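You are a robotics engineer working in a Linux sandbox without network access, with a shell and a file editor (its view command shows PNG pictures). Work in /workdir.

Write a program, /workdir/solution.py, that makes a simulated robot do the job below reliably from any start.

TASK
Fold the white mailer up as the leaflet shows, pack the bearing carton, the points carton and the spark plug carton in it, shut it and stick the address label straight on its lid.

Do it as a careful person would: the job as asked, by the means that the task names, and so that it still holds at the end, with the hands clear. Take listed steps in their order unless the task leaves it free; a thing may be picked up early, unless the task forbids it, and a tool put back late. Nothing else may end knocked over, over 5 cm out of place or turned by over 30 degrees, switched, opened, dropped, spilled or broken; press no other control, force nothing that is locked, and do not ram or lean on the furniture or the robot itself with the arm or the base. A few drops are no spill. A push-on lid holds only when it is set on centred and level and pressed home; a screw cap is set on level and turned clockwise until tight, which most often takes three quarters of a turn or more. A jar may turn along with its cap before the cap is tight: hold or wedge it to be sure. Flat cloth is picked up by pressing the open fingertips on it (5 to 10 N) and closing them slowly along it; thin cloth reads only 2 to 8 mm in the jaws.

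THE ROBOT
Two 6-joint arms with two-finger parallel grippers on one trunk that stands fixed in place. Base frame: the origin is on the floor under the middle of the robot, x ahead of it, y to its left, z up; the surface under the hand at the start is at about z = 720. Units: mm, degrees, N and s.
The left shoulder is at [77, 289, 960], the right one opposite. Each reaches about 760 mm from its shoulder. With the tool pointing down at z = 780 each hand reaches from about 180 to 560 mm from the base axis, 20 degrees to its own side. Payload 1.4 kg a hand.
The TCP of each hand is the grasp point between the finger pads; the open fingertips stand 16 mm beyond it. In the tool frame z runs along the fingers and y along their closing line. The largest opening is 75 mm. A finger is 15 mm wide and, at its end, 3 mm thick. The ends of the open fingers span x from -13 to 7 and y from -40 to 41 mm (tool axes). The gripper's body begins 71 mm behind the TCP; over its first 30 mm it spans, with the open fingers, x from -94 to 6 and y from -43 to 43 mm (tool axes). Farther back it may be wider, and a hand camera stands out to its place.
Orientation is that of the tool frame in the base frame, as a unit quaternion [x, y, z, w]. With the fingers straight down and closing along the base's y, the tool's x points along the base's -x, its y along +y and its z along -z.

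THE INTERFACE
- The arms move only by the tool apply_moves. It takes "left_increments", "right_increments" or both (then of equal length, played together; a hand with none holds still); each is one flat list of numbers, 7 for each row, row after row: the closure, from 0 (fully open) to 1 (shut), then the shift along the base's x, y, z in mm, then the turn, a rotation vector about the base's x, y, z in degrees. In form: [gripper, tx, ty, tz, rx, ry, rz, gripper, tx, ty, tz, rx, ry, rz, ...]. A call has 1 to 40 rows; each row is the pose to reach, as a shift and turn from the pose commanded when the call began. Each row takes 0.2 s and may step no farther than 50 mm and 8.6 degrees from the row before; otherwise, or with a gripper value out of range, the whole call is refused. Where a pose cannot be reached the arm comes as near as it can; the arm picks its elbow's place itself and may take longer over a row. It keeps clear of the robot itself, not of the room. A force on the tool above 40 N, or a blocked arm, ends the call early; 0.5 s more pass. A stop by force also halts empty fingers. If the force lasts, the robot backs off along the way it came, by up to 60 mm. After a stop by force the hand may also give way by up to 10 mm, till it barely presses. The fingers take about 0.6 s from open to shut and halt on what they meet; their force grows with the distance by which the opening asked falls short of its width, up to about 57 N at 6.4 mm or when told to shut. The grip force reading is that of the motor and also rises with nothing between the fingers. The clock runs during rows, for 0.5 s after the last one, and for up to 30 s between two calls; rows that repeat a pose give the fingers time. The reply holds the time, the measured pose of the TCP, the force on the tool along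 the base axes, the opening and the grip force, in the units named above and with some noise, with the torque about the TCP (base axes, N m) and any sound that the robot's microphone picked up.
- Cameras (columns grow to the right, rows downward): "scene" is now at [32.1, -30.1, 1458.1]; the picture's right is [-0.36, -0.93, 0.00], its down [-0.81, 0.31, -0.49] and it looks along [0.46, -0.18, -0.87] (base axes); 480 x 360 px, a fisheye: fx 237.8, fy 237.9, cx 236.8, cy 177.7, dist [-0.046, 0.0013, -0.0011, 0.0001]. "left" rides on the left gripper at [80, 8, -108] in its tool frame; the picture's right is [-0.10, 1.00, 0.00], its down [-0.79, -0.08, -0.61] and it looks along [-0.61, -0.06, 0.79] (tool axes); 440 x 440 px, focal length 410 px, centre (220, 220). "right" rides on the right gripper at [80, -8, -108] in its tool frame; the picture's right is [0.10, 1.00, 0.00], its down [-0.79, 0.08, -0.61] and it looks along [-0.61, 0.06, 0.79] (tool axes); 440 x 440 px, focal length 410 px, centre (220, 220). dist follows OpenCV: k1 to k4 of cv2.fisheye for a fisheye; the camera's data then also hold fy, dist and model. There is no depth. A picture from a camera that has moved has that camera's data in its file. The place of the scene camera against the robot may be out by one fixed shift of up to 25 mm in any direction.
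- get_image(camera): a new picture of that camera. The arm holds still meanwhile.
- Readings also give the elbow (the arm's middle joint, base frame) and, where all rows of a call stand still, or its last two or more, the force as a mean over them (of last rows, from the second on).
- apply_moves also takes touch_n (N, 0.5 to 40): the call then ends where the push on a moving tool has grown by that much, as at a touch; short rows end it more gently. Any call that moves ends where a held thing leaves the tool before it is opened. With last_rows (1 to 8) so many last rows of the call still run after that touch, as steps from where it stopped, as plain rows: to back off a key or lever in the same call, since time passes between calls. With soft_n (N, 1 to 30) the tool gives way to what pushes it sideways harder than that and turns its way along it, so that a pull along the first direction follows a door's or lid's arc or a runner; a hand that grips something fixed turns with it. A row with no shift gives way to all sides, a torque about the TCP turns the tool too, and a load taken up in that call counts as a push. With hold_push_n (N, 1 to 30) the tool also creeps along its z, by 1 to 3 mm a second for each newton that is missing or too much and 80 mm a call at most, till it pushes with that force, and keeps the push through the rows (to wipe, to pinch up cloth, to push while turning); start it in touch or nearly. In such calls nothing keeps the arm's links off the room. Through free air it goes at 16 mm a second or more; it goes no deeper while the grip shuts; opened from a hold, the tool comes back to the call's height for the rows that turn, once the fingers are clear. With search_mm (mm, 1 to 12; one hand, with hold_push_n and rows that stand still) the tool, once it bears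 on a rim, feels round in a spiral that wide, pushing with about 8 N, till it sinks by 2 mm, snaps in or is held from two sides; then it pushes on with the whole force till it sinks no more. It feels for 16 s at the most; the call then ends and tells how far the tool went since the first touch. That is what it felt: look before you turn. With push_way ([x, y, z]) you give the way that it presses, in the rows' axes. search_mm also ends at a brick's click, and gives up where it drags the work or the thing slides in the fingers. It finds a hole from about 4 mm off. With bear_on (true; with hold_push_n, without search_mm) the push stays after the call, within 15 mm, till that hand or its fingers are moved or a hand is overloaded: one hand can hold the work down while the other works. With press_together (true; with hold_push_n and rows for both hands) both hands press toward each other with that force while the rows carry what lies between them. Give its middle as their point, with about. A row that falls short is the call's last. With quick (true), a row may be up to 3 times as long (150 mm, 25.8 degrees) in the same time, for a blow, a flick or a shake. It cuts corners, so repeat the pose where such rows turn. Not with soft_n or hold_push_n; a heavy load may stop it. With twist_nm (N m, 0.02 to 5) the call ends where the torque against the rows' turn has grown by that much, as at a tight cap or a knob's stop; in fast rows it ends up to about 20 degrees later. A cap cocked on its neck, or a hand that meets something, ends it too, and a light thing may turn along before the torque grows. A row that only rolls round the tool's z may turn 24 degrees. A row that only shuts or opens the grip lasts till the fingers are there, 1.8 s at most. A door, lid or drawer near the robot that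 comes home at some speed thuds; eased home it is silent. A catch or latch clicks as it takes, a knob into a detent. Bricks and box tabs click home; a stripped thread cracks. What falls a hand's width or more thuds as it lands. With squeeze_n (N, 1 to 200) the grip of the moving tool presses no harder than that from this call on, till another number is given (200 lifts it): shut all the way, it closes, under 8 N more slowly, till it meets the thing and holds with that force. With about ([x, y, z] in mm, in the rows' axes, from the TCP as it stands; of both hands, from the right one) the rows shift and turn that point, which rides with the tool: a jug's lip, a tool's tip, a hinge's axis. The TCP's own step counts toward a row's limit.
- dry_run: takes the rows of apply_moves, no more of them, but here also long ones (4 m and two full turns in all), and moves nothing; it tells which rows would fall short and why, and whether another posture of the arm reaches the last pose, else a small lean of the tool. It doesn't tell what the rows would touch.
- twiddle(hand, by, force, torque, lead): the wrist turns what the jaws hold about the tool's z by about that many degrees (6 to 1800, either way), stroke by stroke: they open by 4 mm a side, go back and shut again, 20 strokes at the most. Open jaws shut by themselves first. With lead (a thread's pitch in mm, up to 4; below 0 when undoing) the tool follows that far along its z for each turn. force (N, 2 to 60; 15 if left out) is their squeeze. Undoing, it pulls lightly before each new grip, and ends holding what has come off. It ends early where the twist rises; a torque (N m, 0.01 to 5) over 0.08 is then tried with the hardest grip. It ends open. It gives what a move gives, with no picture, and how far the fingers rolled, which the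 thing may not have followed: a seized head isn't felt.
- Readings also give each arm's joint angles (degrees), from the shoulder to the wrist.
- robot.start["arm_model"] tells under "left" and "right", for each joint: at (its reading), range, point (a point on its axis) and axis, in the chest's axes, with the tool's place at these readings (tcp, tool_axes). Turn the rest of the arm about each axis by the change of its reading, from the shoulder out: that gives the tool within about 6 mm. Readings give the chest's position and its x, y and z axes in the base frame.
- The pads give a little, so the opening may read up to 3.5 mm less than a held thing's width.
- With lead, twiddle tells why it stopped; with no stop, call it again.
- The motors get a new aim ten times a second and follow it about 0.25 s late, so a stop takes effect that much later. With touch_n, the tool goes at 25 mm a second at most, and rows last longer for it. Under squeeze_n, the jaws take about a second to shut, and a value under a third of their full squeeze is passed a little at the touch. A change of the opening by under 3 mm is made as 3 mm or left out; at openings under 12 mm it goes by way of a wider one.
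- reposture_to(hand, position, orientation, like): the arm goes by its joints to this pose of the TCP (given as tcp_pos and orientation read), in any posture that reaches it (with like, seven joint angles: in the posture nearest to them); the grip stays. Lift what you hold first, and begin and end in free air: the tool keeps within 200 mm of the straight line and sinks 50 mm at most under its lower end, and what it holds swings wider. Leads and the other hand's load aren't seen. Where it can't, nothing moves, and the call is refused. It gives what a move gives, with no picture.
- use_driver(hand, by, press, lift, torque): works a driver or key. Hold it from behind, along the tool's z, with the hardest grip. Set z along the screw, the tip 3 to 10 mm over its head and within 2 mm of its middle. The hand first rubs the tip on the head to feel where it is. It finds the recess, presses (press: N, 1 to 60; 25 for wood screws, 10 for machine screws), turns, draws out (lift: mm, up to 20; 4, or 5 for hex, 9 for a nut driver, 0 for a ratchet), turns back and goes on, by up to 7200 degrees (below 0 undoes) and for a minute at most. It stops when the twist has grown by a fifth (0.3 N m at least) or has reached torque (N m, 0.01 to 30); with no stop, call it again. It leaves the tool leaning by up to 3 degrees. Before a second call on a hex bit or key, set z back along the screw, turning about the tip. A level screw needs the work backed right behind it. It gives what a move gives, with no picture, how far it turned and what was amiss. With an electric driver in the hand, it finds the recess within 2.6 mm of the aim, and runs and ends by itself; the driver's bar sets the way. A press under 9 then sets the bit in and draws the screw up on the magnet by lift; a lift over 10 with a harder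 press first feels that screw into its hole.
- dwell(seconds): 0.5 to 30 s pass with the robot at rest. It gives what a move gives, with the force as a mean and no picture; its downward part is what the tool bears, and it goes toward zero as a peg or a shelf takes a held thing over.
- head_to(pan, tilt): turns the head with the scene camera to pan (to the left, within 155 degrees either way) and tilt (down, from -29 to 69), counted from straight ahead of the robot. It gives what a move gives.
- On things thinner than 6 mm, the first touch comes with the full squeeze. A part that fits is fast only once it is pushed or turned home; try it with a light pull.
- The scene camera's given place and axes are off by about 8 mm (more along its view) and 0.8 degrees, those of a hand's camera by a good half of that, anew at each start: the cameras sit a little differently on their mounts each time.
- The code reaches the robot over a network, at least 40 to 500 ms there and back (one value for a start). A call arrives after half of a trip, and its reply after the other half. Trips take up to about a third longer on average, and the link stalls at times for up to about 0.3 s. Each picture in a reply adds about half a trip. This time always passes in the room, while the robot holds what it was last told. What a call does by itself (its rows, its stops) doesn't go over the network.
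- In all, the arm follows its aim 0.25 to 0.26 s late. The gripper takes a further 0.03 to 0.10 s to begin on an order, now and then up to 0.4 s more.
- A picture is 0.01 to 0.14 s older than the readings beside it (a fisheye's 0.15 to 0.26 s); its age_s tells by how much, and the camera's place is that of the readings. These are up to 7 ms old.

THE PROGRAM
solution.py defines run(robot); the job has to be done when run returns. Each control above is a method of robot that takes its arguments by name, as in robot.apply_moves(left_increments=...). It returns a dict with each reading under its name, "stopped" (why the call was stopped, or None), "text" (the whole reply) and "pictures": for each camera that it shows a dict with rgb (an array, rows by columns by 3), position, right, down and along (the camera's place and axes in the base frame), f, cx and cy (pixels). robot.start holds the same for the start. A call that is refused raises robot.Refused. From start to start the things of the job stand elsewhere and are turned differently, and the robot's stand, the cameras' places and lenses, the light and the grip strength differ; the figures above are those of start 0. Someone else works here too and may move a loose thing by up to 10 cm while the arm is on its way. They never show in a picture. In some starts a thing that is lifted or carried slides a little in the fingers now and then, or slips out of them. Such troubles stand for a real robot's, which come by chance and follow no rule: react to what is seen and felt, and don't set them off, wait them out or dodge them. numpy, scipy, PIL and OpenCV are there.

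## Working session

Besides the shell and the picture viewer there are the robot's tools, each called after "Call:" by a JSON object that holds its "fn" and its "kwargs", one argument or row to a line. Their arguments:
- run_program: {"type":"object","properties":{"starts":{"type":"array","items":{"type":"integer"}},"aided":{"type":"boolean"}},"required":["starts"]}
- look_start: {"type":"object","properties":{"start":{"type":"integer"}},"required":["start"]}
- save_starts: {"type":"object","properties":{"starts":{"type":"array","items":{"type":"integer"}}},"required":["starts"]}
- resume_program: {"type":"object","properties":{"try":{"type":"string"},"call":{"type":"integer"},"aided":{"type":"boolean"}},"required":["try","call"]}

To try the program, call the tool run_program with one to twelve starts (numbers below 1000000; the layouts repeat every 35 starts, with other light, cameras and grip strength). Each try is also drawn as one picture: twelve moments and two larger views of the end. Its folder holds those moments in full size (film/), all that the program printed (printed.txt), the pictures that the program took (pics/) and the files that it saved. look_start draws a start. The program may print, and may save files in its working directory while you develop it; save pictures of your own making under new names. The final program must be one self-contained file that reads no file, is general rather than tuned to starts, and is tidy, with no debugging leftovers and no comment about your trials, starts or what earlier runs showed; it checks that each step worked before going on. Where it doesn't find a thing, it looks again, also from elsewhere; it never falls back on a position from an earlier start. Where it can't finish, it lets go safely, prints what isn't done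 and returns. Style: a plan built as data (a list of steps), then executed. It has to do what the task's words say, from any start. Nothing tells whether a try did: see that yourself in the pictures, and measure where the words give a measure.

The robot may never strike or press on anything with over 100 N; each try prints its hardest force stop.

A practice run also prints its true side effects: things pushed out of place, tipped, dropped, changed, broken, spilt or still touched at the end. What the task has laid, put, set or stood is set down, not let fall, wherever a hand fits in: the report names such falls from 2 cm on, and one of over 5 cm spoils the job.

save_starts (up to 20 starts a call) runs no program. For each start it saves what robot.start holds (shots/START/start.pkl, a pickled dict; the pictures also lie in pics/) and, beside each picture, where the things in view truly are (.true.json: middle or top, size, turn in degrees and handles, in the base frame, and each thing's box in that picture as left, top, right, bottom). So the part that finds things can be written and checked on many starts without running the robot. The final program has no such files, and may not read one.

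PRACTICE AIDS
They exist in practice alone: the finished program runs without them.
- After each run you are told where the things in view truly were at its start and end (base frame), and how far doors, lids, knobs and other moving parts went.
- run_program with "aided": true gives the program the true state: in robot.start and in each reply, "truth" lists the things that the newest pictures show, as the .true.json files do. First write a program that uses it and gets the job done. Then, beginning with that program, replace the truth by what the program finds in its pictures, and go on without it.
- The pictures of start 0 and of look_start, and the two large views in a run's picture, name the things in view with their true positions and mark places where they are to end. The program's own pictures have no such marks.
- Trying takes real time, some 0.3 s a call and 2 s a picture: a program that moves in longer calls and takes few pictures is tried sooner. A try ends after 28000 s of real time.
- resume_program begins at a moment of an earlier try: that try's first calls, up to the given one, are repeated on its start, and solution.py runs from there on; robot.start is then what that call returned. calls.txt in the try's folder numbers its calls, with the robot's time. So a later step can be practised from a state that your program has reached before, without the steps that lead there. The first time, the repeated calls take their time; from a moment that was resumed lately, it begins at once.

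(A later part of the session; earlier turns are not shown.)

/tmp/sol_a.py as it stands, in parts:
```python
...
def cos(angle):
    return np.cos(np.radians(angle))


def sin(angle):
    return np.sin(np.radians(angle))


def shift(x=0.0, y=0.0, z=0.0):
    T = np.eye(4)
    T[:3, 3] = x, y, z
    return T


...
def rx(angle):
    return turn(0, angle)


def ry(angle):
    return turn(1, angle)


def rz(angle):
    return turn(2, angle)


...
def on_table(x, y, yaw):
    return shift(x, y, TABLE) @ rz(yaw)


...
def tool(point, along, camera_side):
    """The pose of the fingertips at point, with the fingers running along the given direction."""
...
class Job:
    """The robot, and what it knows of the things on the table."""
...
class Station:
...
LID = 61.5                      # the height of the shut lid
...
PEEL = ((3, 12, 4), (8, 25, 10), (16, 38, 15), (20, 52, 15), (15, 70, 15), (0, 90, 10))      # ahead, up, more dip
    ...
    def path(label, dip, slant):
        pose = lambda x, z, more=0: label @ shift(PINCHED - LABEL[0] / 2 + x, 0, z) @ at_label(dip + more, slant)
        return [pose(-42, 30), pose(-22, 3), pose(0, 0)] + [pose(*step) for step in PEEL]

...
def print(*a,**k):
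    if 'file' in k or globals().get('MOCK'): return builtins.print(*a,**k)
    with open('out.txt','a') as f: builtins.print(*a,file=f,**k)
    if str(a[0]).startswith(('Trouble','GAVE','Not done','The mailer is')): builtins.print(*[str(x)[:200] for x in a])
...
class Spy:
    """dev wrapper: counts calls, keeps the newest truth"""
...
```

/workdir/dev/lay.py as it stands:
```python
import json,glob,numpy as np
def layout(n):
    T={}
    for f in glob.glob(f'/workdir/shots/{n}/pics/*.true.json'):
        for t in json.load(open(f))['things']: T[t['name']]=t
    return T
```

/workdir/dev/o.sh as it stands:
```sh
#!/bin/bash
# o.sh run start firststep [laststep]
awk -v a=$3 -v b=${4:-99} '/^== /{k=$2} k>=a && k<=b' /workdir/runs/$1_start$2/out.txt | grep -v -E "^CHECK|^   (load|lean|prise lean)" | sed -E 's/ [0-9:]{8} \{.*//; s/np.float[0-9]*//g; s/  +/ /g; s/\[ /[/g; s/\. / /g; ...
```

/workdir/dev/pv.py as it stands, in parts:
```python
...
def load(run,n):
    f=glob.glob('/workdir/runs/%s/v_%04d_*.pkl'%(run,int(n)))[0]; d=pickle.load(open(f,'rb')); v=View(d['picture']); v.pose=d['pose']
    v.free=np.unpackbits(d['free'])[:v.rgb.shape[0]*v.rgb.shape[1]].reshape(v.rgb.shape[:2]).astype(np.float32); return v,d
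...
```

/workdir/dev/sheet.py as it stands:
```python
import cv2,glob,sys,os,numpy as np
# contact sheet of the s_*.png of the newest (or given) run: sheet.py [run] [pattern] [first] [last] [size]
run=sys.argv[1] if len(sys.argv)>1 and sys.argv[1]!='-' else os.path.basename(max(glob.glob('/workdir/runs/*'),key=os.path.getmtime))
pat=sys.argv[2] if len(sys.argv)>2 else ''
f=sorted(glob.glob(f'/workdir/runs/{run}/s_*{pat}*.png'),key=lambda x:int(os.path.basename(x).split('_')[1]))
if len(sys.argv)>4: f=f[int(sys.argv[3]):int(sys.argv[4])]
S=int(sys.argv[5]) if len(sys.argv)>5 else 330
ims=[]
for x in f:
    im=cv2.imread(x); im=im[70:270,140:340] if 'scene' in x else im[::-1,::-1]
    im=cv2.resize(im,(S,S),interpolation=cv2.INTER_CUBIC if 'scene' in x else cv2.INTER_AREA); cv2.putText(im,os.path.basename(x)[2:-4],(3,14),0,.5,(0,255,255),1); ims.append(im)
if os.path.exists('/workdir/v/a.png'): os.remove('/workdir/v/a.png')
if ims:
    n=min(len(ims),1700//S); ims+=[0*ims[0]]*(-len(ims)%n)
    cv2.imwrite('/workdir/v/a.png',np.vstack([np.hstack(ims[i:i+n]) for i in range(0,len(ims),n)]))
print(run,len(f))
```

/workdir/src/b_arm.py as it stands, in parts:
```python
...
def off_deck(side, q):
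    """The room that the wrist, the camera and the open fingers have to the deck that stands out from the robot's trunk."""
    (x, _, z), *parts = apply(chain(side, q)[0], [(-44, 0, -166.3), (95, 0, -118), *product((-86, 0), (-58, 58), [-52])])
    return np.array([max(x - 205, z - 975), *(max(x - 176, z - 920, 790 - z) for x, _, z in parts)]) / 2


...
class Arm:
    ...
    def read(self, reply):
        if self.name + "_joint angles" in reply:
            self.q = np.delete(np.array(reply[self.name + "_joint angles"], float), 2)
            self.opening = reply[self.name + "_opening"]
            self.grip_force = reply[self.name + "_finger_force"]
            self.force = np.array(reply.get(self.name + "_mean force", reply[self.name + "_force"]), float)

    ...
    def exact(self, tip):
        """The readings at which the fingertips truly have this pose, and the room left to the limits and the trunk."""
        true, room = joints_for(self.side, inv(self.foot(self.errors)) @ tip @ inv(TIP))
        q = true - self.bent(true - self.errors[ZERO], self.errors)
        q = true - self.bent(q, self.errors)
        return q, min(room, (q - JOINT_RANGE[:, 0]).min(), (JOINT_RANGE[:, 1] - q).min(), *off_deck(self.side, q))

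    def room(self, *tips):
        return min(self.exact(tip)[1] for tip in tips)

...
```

View /workdir/v/a.png

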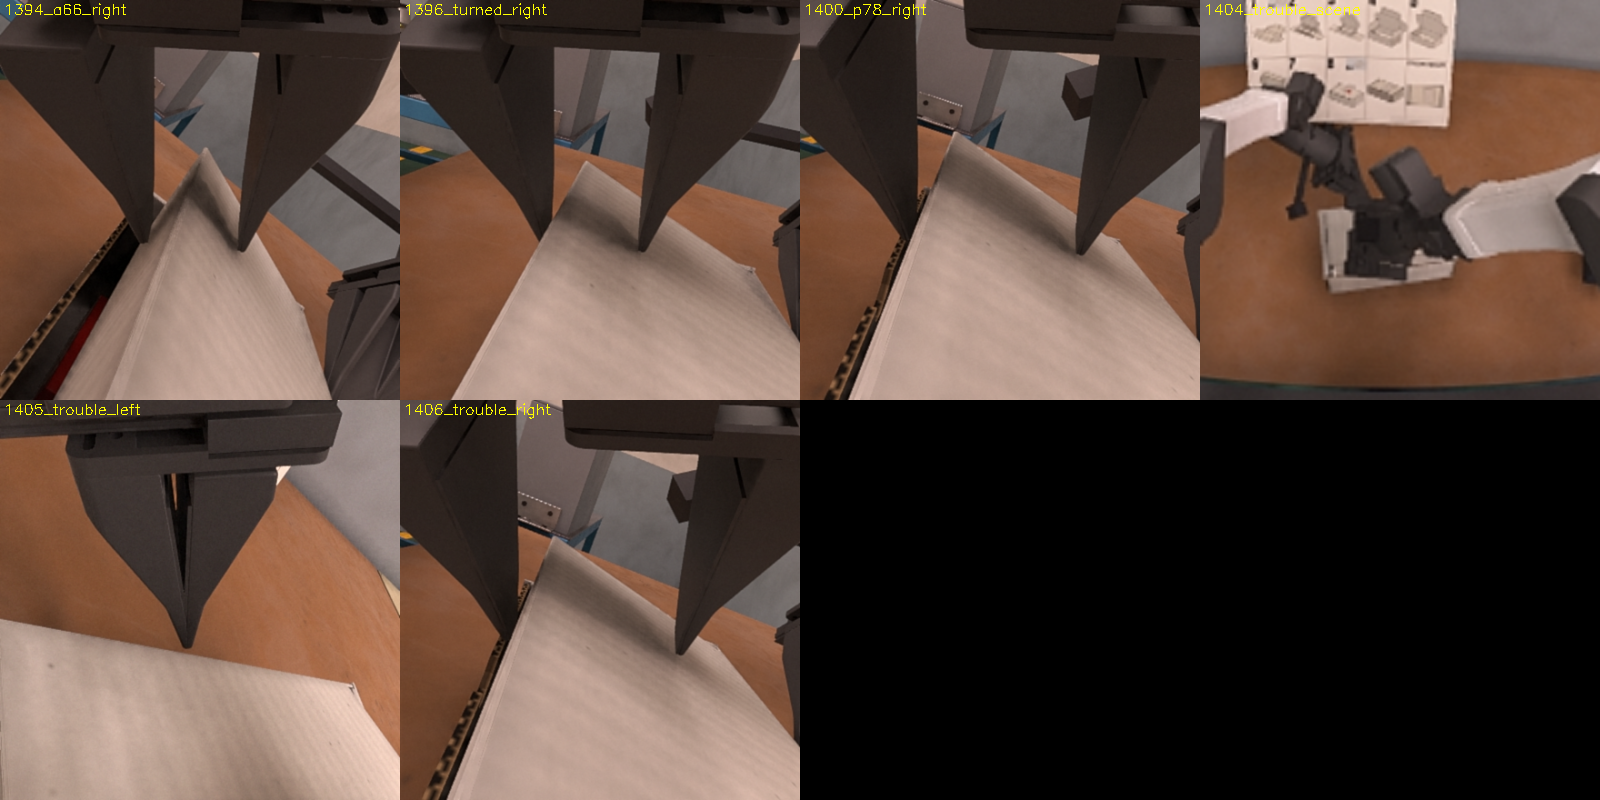

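```bash
cd /workdir; W=220 dev/o.sh 103 23 20 20 | head -30; ls runs/103_start23/s_* | sed 's/.*s_//' | sort -n | tail -24 | tr '\n' ' '; python3 dev/sheet.py 103_start23 "" -20 -8 400
```

```text
== 20 stick the label on
 label 55 -15 [-4.1 1.8 -0.9] 0.8 0.98
[1672] at label r [343.7 -144.1 74.6] F[0.7 -0.2 -0.8] w26 g0 
[1677] peeled r [344.7 -140.5 168.5] F[1.1 1 0.3] w0 g40 
[1679] at [435 -4] -84.8 share 0.94 Lin=96/102 f=102/89
[1682] at [435 -4] -84.8 share 0.00 Lin=96/102 f=102/89
[1686] at [435 -5] -84.9 share 0.95 
[1696] above r [17.5 -15.4 117 ] F[1.1 0.9 -1.1] w0 g39 
[1734] pressed l [18.4 17.8 65.4] F[-0.7 0.8 11.9] w0 g43 
Trouble as I tried to stick the label on: it isn't seen to be done.
[1760] trouble l [-377.5 -75.7 190.7] F[0.2 1.3 0.3] w40 r [358.8 -134.7 190.7] F[0.1 2.3 0.5] w75 | fW=89 LWtop=77 lid=91 RWtop=81
 label 55 -5 [19.6 8.2 -1.4] -2.8 0.97
[1799] at label r [332.2 -121.1 69.2] F[0.1 -1.9 1.4] w26 g1 
 [1800] STOP stopped in row 1 (right hand): the force on the tool passed its limit at 40 N (the readings are from after the stop); the commanded pose is now the measured one
 stop dev ('l', array([0 , 0.6, 0.1, -0.9, 0.3, -0.6]), array([5., 1]), array([-50., 9., 103., 68., 91., -4])) ('r', array([0.7, 2.8, -2.1, -1.6, -4.8, 0.3]), array([24., 5]), array([-6., -3., 168., -19., 86., -106]))
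[1805] peeled r [325.7 -111.9 163.8] F[0.4 1.6 0 ] w0 g39 
[1807] at [435 -6] -84.8 share 0.93 f=102/89
[1810] at [436 -6] -85.3 share 1.00 Lin=96/102
[1820] above r [11.6 -13.5 118.6] F[0.5 0.2 -1.3] w0 g39 
[1855] pressed l [18.5 20.4 65.9] F[0.4 0.6 12.4] w0 g44 
Trouble as I tried to stick the label on: it isn't seen to be done.
[1881] trouble l [-378.1 -75.1 189.7] F[0.2 1.3 0.6] w40 r [353.7 -131.5 186.5] F[0.2 2.2 0.1] w75 | fW=89 LWtop=77 lid=91 RWtop=81
 label 55 -5 [15.4 7.6 -2.2] -1.7 0.97
 [1914] STOP stopped in row 3 (right hand): the force on the tool passed its limit at 40 N (the readings are from after the stop); the commanded pose is now the measured one
 stop dev ('l', array([-0.3, 0.5, 0.3, -0.4, 0.2, -0.6]), array([4., 1]), array([-49., 9., 103., 68., 91., -4])) ('r', array([1.5, 2.5, -2.3, -2.7, 2.3, 1.9]), array([20., 3]), array([-8., -4., 170., -18., 81., -107]))
[1925] at label r [330.8 -119.8 72.2] F[1.7 -2.4 0.6] w27 g2 
 [1926] STOP stopped in row 1 (right hand): the force on the tool passed its limit at 48 N (the readings are from after the stop); the commanded pose is now the measured one
 stop dev ('l', array([-0.2, 0.4, 0.2, -0.3, 0.1, -0.5]), array([3., 0]), array([-49., 9., 103., 67., 91., -4])) ('r', array([0.2, 3.1, -1.4, -4 , -3.3, -0.6]), array([21., 4]), array([-6., -2., 167., -20., 86., -105]))
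[1931] peeled r [328.9 -120.6 160.9] F[-0.3 1.4 -0.1] w0 g43 
[1933] at [435 -7] -84.9 share 0.95 f=102/89
1672_at_label_right.png 1677_peeled_right.png 1696_above_right.png 1734_pressed_left.png 1758_trouble_scene.png 1759_trouble_left.png 1760_trouble_right.png 1799_at_label_right.png 1805_peeled_right.png 1820_above_right.png 1855_pressed_left.png 1879_trouble_scene.png 1880_trouble_left.png 1881_trouble_right.png 1925_at_label_right.png 1931_peeled_right.png 1946_above_right.png 1984_pressed_left.png 2008_trouble_scene.png 2009_trouble_left.png 2010_trouble_right.png 2022_failed_scene.png 2023_failed_left.png 2024_failed_right.png 103_start23 12
```

View /workdir/v/a.png

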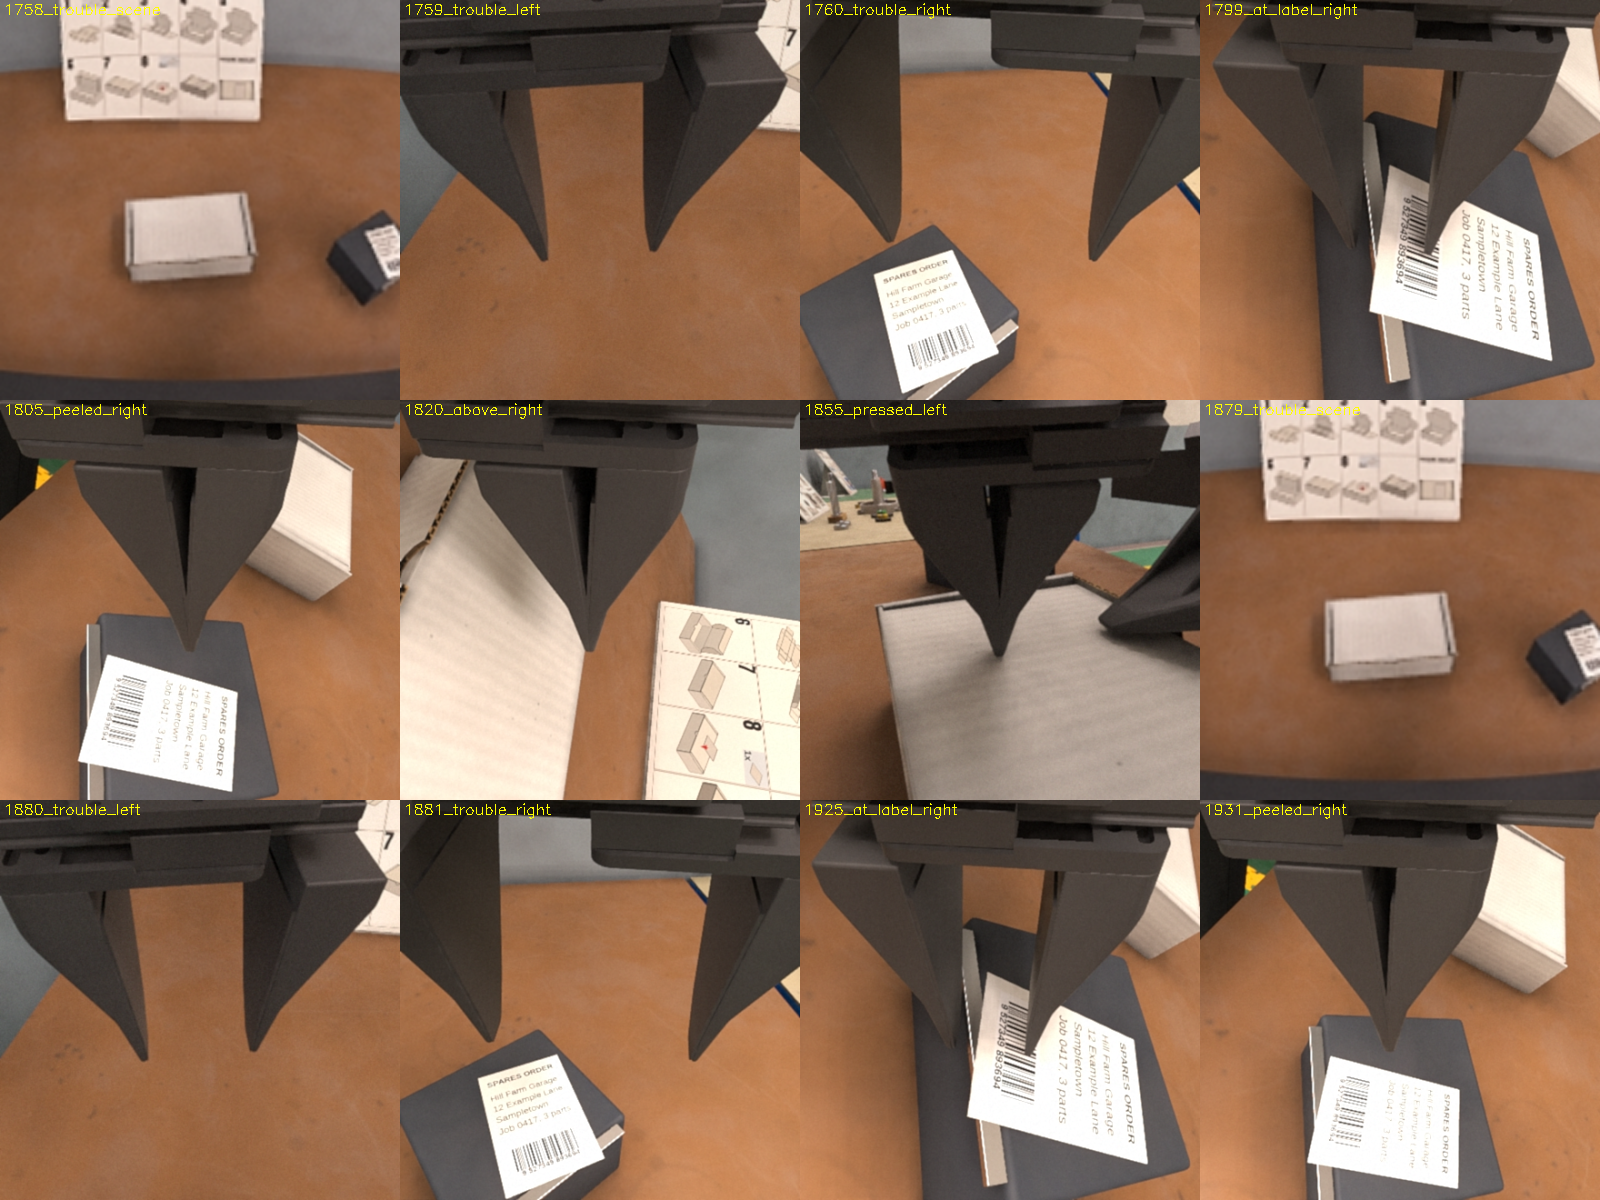

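```bash
cd /workdir; python3 dev/sheet.py 103_start23 "" -24 -21 440; cp v/a.png v/b.png; python3 dev/sheet.py 103_start24 "" -8 -5 440 >/dev/null; ls runs/103_start24/s_16*;  python3 -c "
import cv2,numpy as np
a=cv2.imread('/workdir/v/a.png'); b=cv2.imread('/workdir/v/b.png'); cv2.imwrite('/workdir/v/a.png',np.vstack([b,a]))"; awk '$1>=1650 && $1<=1680' runs/103_start23/moves.txt | cut -c1-200; python3 - <<'E'
import sys; sys.path.insert(0,'/workdir/dev'); from lay import layout
for n in range(35):
    T=layout(n); t=T.get('address label'); f=T.get('label feeder')
    print(n,t and (t['centre'][:2],t['yaw']),end='; ')
E
```

```text
103_start23 3
runs/103_start24/s_1627_at_label_right.png
runs/103_start24/s_1632_peeled_right.png
runs/103_start24/s_1647_above_right.png
runs/103_start24/s_1684_pressed_left.png
1658 r want[ 353. -164.   77.] miss[ 0. -4. -4.] push[0. 0. 0.] w26 g0 dq[ 1.  0.  1. -1.  1.  0.]
1664 r want[ 344. -145.   74.] miss[-1. -2. -4.] push[0. 0. 0.] w26 g0 dq[ 0.  0.  1. -1. -0. -0.]
1676 r want[ 344. -145.  164.] miss[1. 4. 4.] push[0. 0. 0.] w0 g40 dq[-0. -1.  1.  1. -0.  0.]
1680 r want[ 17. -16. 161.] miss[ 1. -1. -4.] push[0. 0. 0.] w0 g40 dq[ 0.  1. -1. -0.  1.  1.]
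0 ([611.0, -418.0], -78.0); 1 ([526.0, -297.0], -55.0); 2 ([490.0, -400.0], -59.0); 3 ([550.0, -410.0], -61.0); 4 ([461.0, -349.0], -94.0); 5 ([550.0, -438.0], -87.0); 6 ([566.0, -240.0], -102.0); 7 ([515.0, -323.0], -105.0); 8 ([504.0, -406.0], -52.0); 9 ([539.0, -308.0], -96.0); 10 ([367.0, -410.0], -101.0); 11 ([400.0, -284.0], -87.0); 12 ([517.0, -296.0], -76.0); 13 ([421.0, -384.0], -119.0); 14 ([447.0, -369.0], -124.0); 15 ([531.0, -385.0], -126.0); 16 ([607.0, -332.0], -119.0); 17 ([649.0, -233.0], -92.0); 18 ([598.0, -321.0], -72.0); 19 ([437.0, -361.0], -78.0); 20 ([476.0, -234.0], -72.0); 21 ([558.0, -283.0], -92.0); 22 ([526.0, -206.0], -95.0); 23 ([352.0, -346.0], -59.0); 24 ([490.0, -304.0], -72.0); 25 ([566.0, -291.0], -93.0); 26 ([411.0, -348.0], -74.0); 27 ([447.0, -333.0], -115.0); 28 ([508.0, -360.0], -90.0); 29 ([462.0, -402.0], -63.0); 30 ([513.0, -354.0], -115.0); 31 ([446.0, -386.0], -100.0); 32 ([620.0, -198.0], -95.0); 33 ([568.0, -190.0], -60.0); 34 None; 
```

View /workdir/v/a.png

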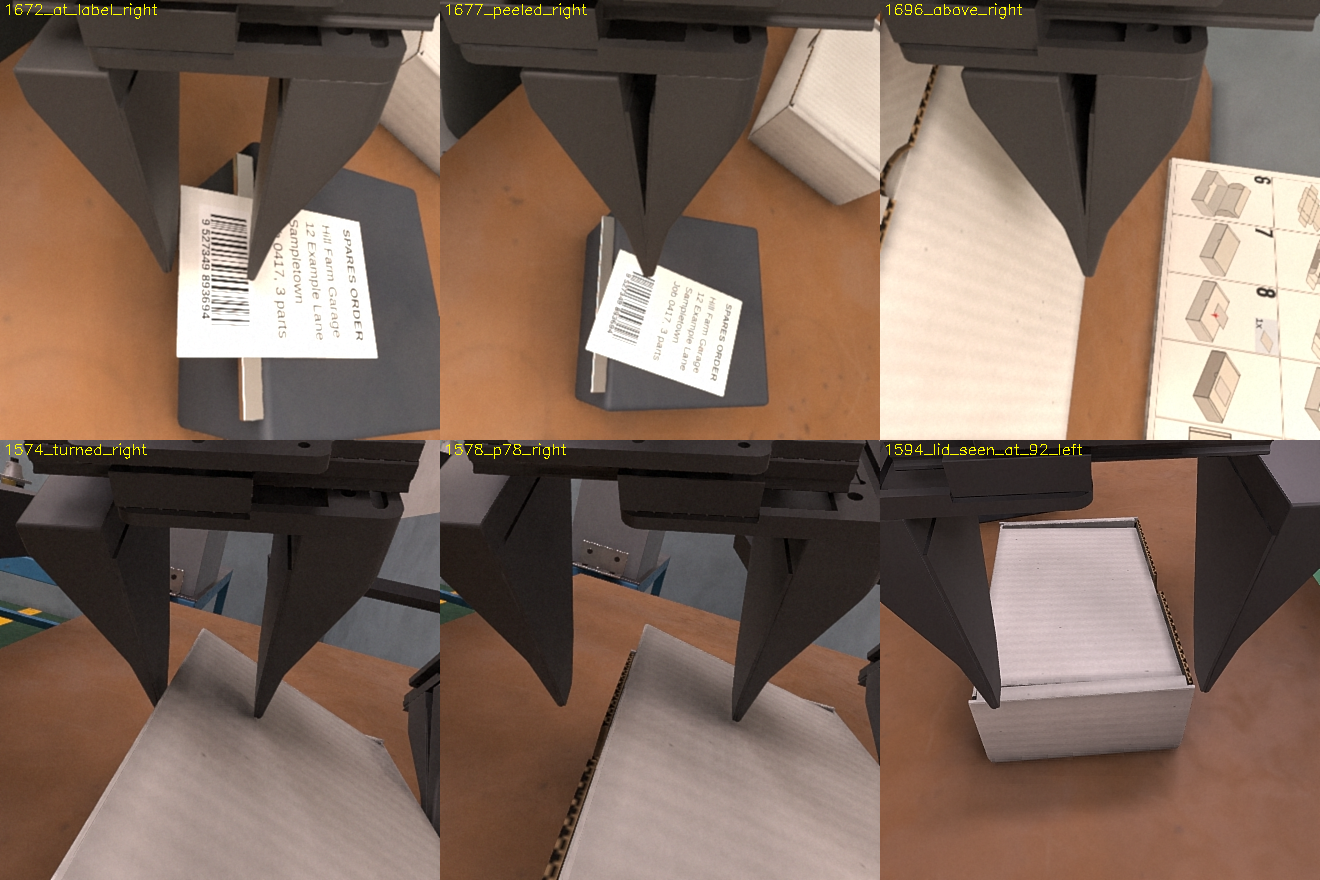

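```bash
cd /workdir; cat > /tmp/lab.py <<'E'
import sys; sys.argv=['x','24']
src=open('/workdir/dev/mock.py').read().split('#MAIN')[0]; exec(src)
class R: start=pickle.load(open(f'/workdir/shots/24/start.pkl','rb')); Refused=KeyError
job=Job(Spy(R())); arm=job.right; job.frame=on_table(440,0,-90)
def at(dip,slant,cam=1,roll=0): return ry(dip)@rx(roll)@rz(slant)@tool((0,0,0),(1,0,0),(0,-cam,0))
def lay(slant,cam,angle,height=0,dip=28):
    free=72; return job.frame@shift(17,41,LID)@rz(90)@shift(-free*cos(angle),0,free*sin(angle)+height)@at(dip,slant,cam)
S=range(-75,106,15)
print('slant   ',*['%4d'%s for s in S])
for cam in (1,-1): print('lay cam',cam,*['%4d'%arm.room(lay(s,cam,5),lay(s,cam,38,30)) for s in S])
for n in (23,10,11,26,13,19,14):
    t=layout(n)['address label']; L=shift(z=75)@on_table(*t['centre'][:2],t['yaw']+90); print(n,t['centre'][:2],t['yaw']+90)
    for cam in (1,-1):
      for dip,roll in ((15,0),(30,0),(40,0),(20,-25),(20,25)):
        r=[arm.room(*[L@shift(-31+x,0,z)@at(dip+m,s,cam,roll)@shift(z=-b) for x,z,m,b in ((0,0,0,0),(0,0,0,22),(16,38,15,0))]) for s in S]
        if max(r)>0: print('%2d %2d %3d'%(cam,dip,roll),*['%4d'%v if v>-10 else '   .' for v in r])
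E
python3 /tmp/lab.py
```

```text
slant     -75  -60  -45  -30  -15    0   15   30   45   60   75   90  105
lay cam 1 -139  -94  -33   22   27   21   19   16    1   -6  -11  -20  -76
lay cam -1  -70  -52  -39  -56  -23   -3    6    4    0    1    2   -6  -53
23 [352.0, -346.0] 31.0
 1 20  25    0   -5    .    .    .    .    .    .    .    .    .    .    .
-1 30   0    .    .    .    .    .   -7   -3    6    0    .    .    .    .
-1 40   0    .    .    .    .    .    0    4   14    5    .    .    .    .
-1 20 -25    .    .    .    .    .    .    .    0   13   -3    .    .    .
10 [367.0, -410.0] -11.0
 1 15   0   -2    5    0    .    .    .    .    .    .    .    .    .    .
 1 30   0    7   12    8    1    .    .    .    .    .    .    .    .    .
 1 40   0   11   16   17   11    0   -6    .    .    .    .    .    .    .
 1 20  25   20   21    5   -4    .    .    .    .    .    .    .    .    .
-1 30   0    .    .    0    .    .    .    .    .    0    4    .    .    .
-1 40   0    .    .    0   -4    .    .    .   -5    6   12    .    .    .
-1 20 -25    .    .    .    .    .    .    .   -7   -1    5   -1    .    .
11 [400.0, -284.0] 3.0
 1 15   0    .    7    8   -3    .    .    .    .    .    .    .    .    .
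 1 30   0   -7   14   18   11   -1    .    .   -2    .    .    .    .    .
 1 40   0   -3   19   25   19    8    0   -2    5    .    .    .    .    .
 1 20  25    7   26   15   10    0    .    .    .    .    .    .    .    .
-1 15   0    .    .    .    .    .    .    .   -2    8    7    .    .    .
-1 30   0    .    .    .   -6    .    .    3   17   18   14   -8    .    .
-1 40   0    .    .    .    4   -2    0    9   24   24   19   -4    .    .
-1 20 -25    .    .    .    .    .    .    2   10   18   29    6    .    .
26 [411.0, -348.0] 16.0
 1 15   0    1    .    .    .    .    .    .    .    .    .    .    .    .
 1 30   0    5   16   -1    .    .   -3    .    .    .    .    .    .    .
 1 40   0    7   19   13    3   -1    2    .    .    .    .    .    .    .
 1 20  25   25   25   13    0    .    .   -9    .    .    .    .    .    .
-1 15   0    .    .    .    .    .   -6   13   10    5    .    .    .    .
-1 30   0    .    .    .    .    0    9   22   23   19    .    .    .    .
-1 40   0    .    6    0   -1    6   19   31   31   21   -9    .    .    .
-1 20 -25    .    .    .    .    .    4   13   20   27    1    .    .    .
-1 20  25    .    .   -3    .    .   -2    8    3    .    .    .    .    .
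13 [421.0, -384.0] -29.0
 1 15   0    .    .    9   11    7    .    .    .    .    .    .    .    .
 1 30   0    .   -2   19   23   25   10    0    .   -5    2    .    .    .
 1 40   0    .    1   25   31   31   16    6    2    7    1    .    .    .
 1 20 -25    .    .    .    0   -4    .    .    .   -6    .    .    .    .
 1 20  25    .    8   29   28   22   -1    .    .    .    .    .    .    .
-1 15   0    .    .    .    .    .    .    .    .    .    9    1    .    .
-1 30   0    .    .    .    .    1   -2   -8    1    8   13    5    .    .
-1 40   0    .    .    .    .    0    4    4    8   13   17    8    .    .
-1 20 -25    .    .    .    .    .    .    .    8   20   29   26   -3    .
19 [437.0, -361.0] 12.0
 1 15   0    1   -4    .    .    .    .    .    .    .    .    .    .    .
 1 30   0    5   17    8   -3   -8    2   -7    .    .    .    .    .    .
 1 40   0    7   19   21   10    5    8   -8    .    .    .    .    .    .
 1 20  25   25   31   20    7   -8    .    .    0    .    .    .    .    .
-1 15   0    .    .    .    .    .   -7   19   10   11    .    .    .    .
-1 30   0    .   -1    .    .    6   17   31   23   21    .    .    .    .
-1 40   0    .   14    6    5   11   22   39   31   23    .    .    .    .
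-1 20 -25    .    .    .    .    .    9   26   28   29    0    .    .    .
-1 20  25    .    .    3   -7   -9    0   10    4    .    .    .    .    .
14 [447.0, -369.0] -34.0
 1 15   0    .    .    4   10   18   -1    .    .    .    .    .    .    .
 1 30   0    .    .   18   23   30   22   10   -5    .   -5    6    .    .
 1 40   0    .    .   17   31   39   27   14    7    7   13    5    .    .
 1 20 -25    .    .    .    3   17    6   -1   -1    5   -9    .    .    .
 1 20  25    .   -8   23   27   29   15    .    .    .    .    .    .    .
-1 15   0    .    .    .    .   -2    .    .    .    .   -8    4    .    .
-1 30   0    .    .    .    .    .    6   -4   -4    4   17    6    .    .
-1 40   0    .    .    .    .    .    4    7   11   20   22    7    .    .
-1 20 -25    .    .    .    3   -4    .   -4    9   20   34   26    9    .
```

```bash
cd /workdir; sed -i '/^S=range/,$d' /tmp/lab.py; cat >> /tmp/lab.py <<'E'
for s in (0,15,30,45,60):
    for dip in (28,34):
        q,r=arm.exact(lay(s,-1,5,0,dip)); q2,r2=arm.exact(lay(s,-1,38,30,dip)); print(s,dip,q.round(),round(r),off_deck(-1,q).round(),q2.round(),round(r2))
for n in range(34):
    t=layout(n)['address label']; L=shift(z=75)@on_table(*t['centre'][:2],t['yaw']+90); out=[]
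    for cam,dip,s in product((1,-1),(25,30,35),range(-20,61,5)):
        pose=lambda x,z,m=0:L@shift(-31+x,0,z)@at(dip+m,s,cam)
        r=arm.room(pose(0,0)@shift(z=-50),pose(0,0)@shift(z=-22),pose(0,0),*[pose(*p) for p in PEEL]); r2=arm.room(lay(s,cam,5),lay(s,cam,38,30))
        out.append((min(r,r2,6)-abs(dip-30)/4-abs(s-5)/20+cam,cam,dip,s,round(r),round(r2)))
    print(n,max(out)[1:],end='; ')
E
python3 /tmp/lab.py
```

```text
0 28 [ 52.  39. 140. -49. 134. 122.] -4 [ 22.  58.  73. 100.  73. 100.] [ 50.  23. 138. -33. 132. 120.] -2
0 34 [ 50.  34. 138. -36. 129. 125.] -7 [ 27.  62.  73. 105.  73. 105.] [ 48.  20. 135. -20. 128. 123.] -5
15 28 [ 44.  43. 147. -71. 113. 111.] 7 [ 29.  49.  84. 111.  74. 101.] [ 41.  24. 146. -52. 111. 110.] 8
15 34 [ 42.  38. 146. -58. 110. 114.] 4 [ 34.  53.  83. 115.  74. 106.] [ 40.  21. 143. -39. 108. 113.] 5
30 28 [ 34.  49. 147. -83.  90. 106.] 5 [ 42.  44.  96. 123.  77. 104.] [ 32.  30. 148. -64.  89. 105.] 13
30 34 [ 33.  44. 146. -72.  88. 108.] 10 [ 46.  49.  94. 126.  76. 109.] [ 31.  25. 145. -53.  87. 107.] 11
45 28 [ 25.  56. 142. -87.  68. 103.] 1 [ 59.  45. 109. 136.  82. 109.] [ 24.  37. 144. -70.  66. 102.] 16
45 34 [ 25.  52. 142. -79.  66. 105.] 9 [ 62.  49. 106. 138.  81. 113.] [ 23.  34. 142. -61.  65. 105.] 13
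60 28 [ 19.  62. 133. -87.  47. 102.] 1 [ 79.  50. 121. 148.  88. 115.] [ 18.  45. 135. -72.  46. 102.] 16
60 34 [ 19.  59. 133. -80.  46. 105.] 8 [ 80.  55. 117. 150.  86. 119.] [ 18.  43. 135. -65.  45. 104.] 14
0 (1, 30, 5, 6, 20); 1 (1, 30, -20, 6, 25); 2 (-1, 30, 15, 27, 7); 3 (-1, 30, 15, 27, 7); 4 (1, 30, -10, 6, 26); 5 (1, 30, 5, 11, 20); 6 (1, 30, 5, 34, 20); 7 (1, 30, 5, 17, 20); 8 (-1, 30, 15, 21, 7); 9 (1, 30, 5, 19, 20); 10 (-1, 35, 60, 0, 1); 11 (-1, 35, 25, 8, 8); 12 (1, 30, 5, 13, 20); 13 (1, 30, 0, 7, 22); 14 (1, 30, 5, 14, 20); 15 (1, 30, 5, 33, 20); 16 (1, 30, 5, 49, 20); 17 (1, 30, 5, 36, 20); 18 (1, 30, 5, 10, 20); 19 (-1, 30, 15, 22, 7); 20 (1, 30, 15, 8, 19); 21 (1, 30, 5, 23, 20); 22 (1, 30, 5, 25, 20); 23 (-1, 35, 30, 5, 5); 24 (1, 30, 5, 9, 20); 25 (1, 30, 5, 25, 20); 26 (-1, 30, 15, 13, 7); 27 (1, 30, 5, 10, 20); 28 (1, 30, 5, 11, 20); 29 (-1, 30, 15, 27, 7); 30 (1, 30, 5, 22, 20); 31 (1, 30, -15, 8, 27); 32 (1, 30, 5, 42, 20); 33 (1, 30, 5, 13, 20); 
```

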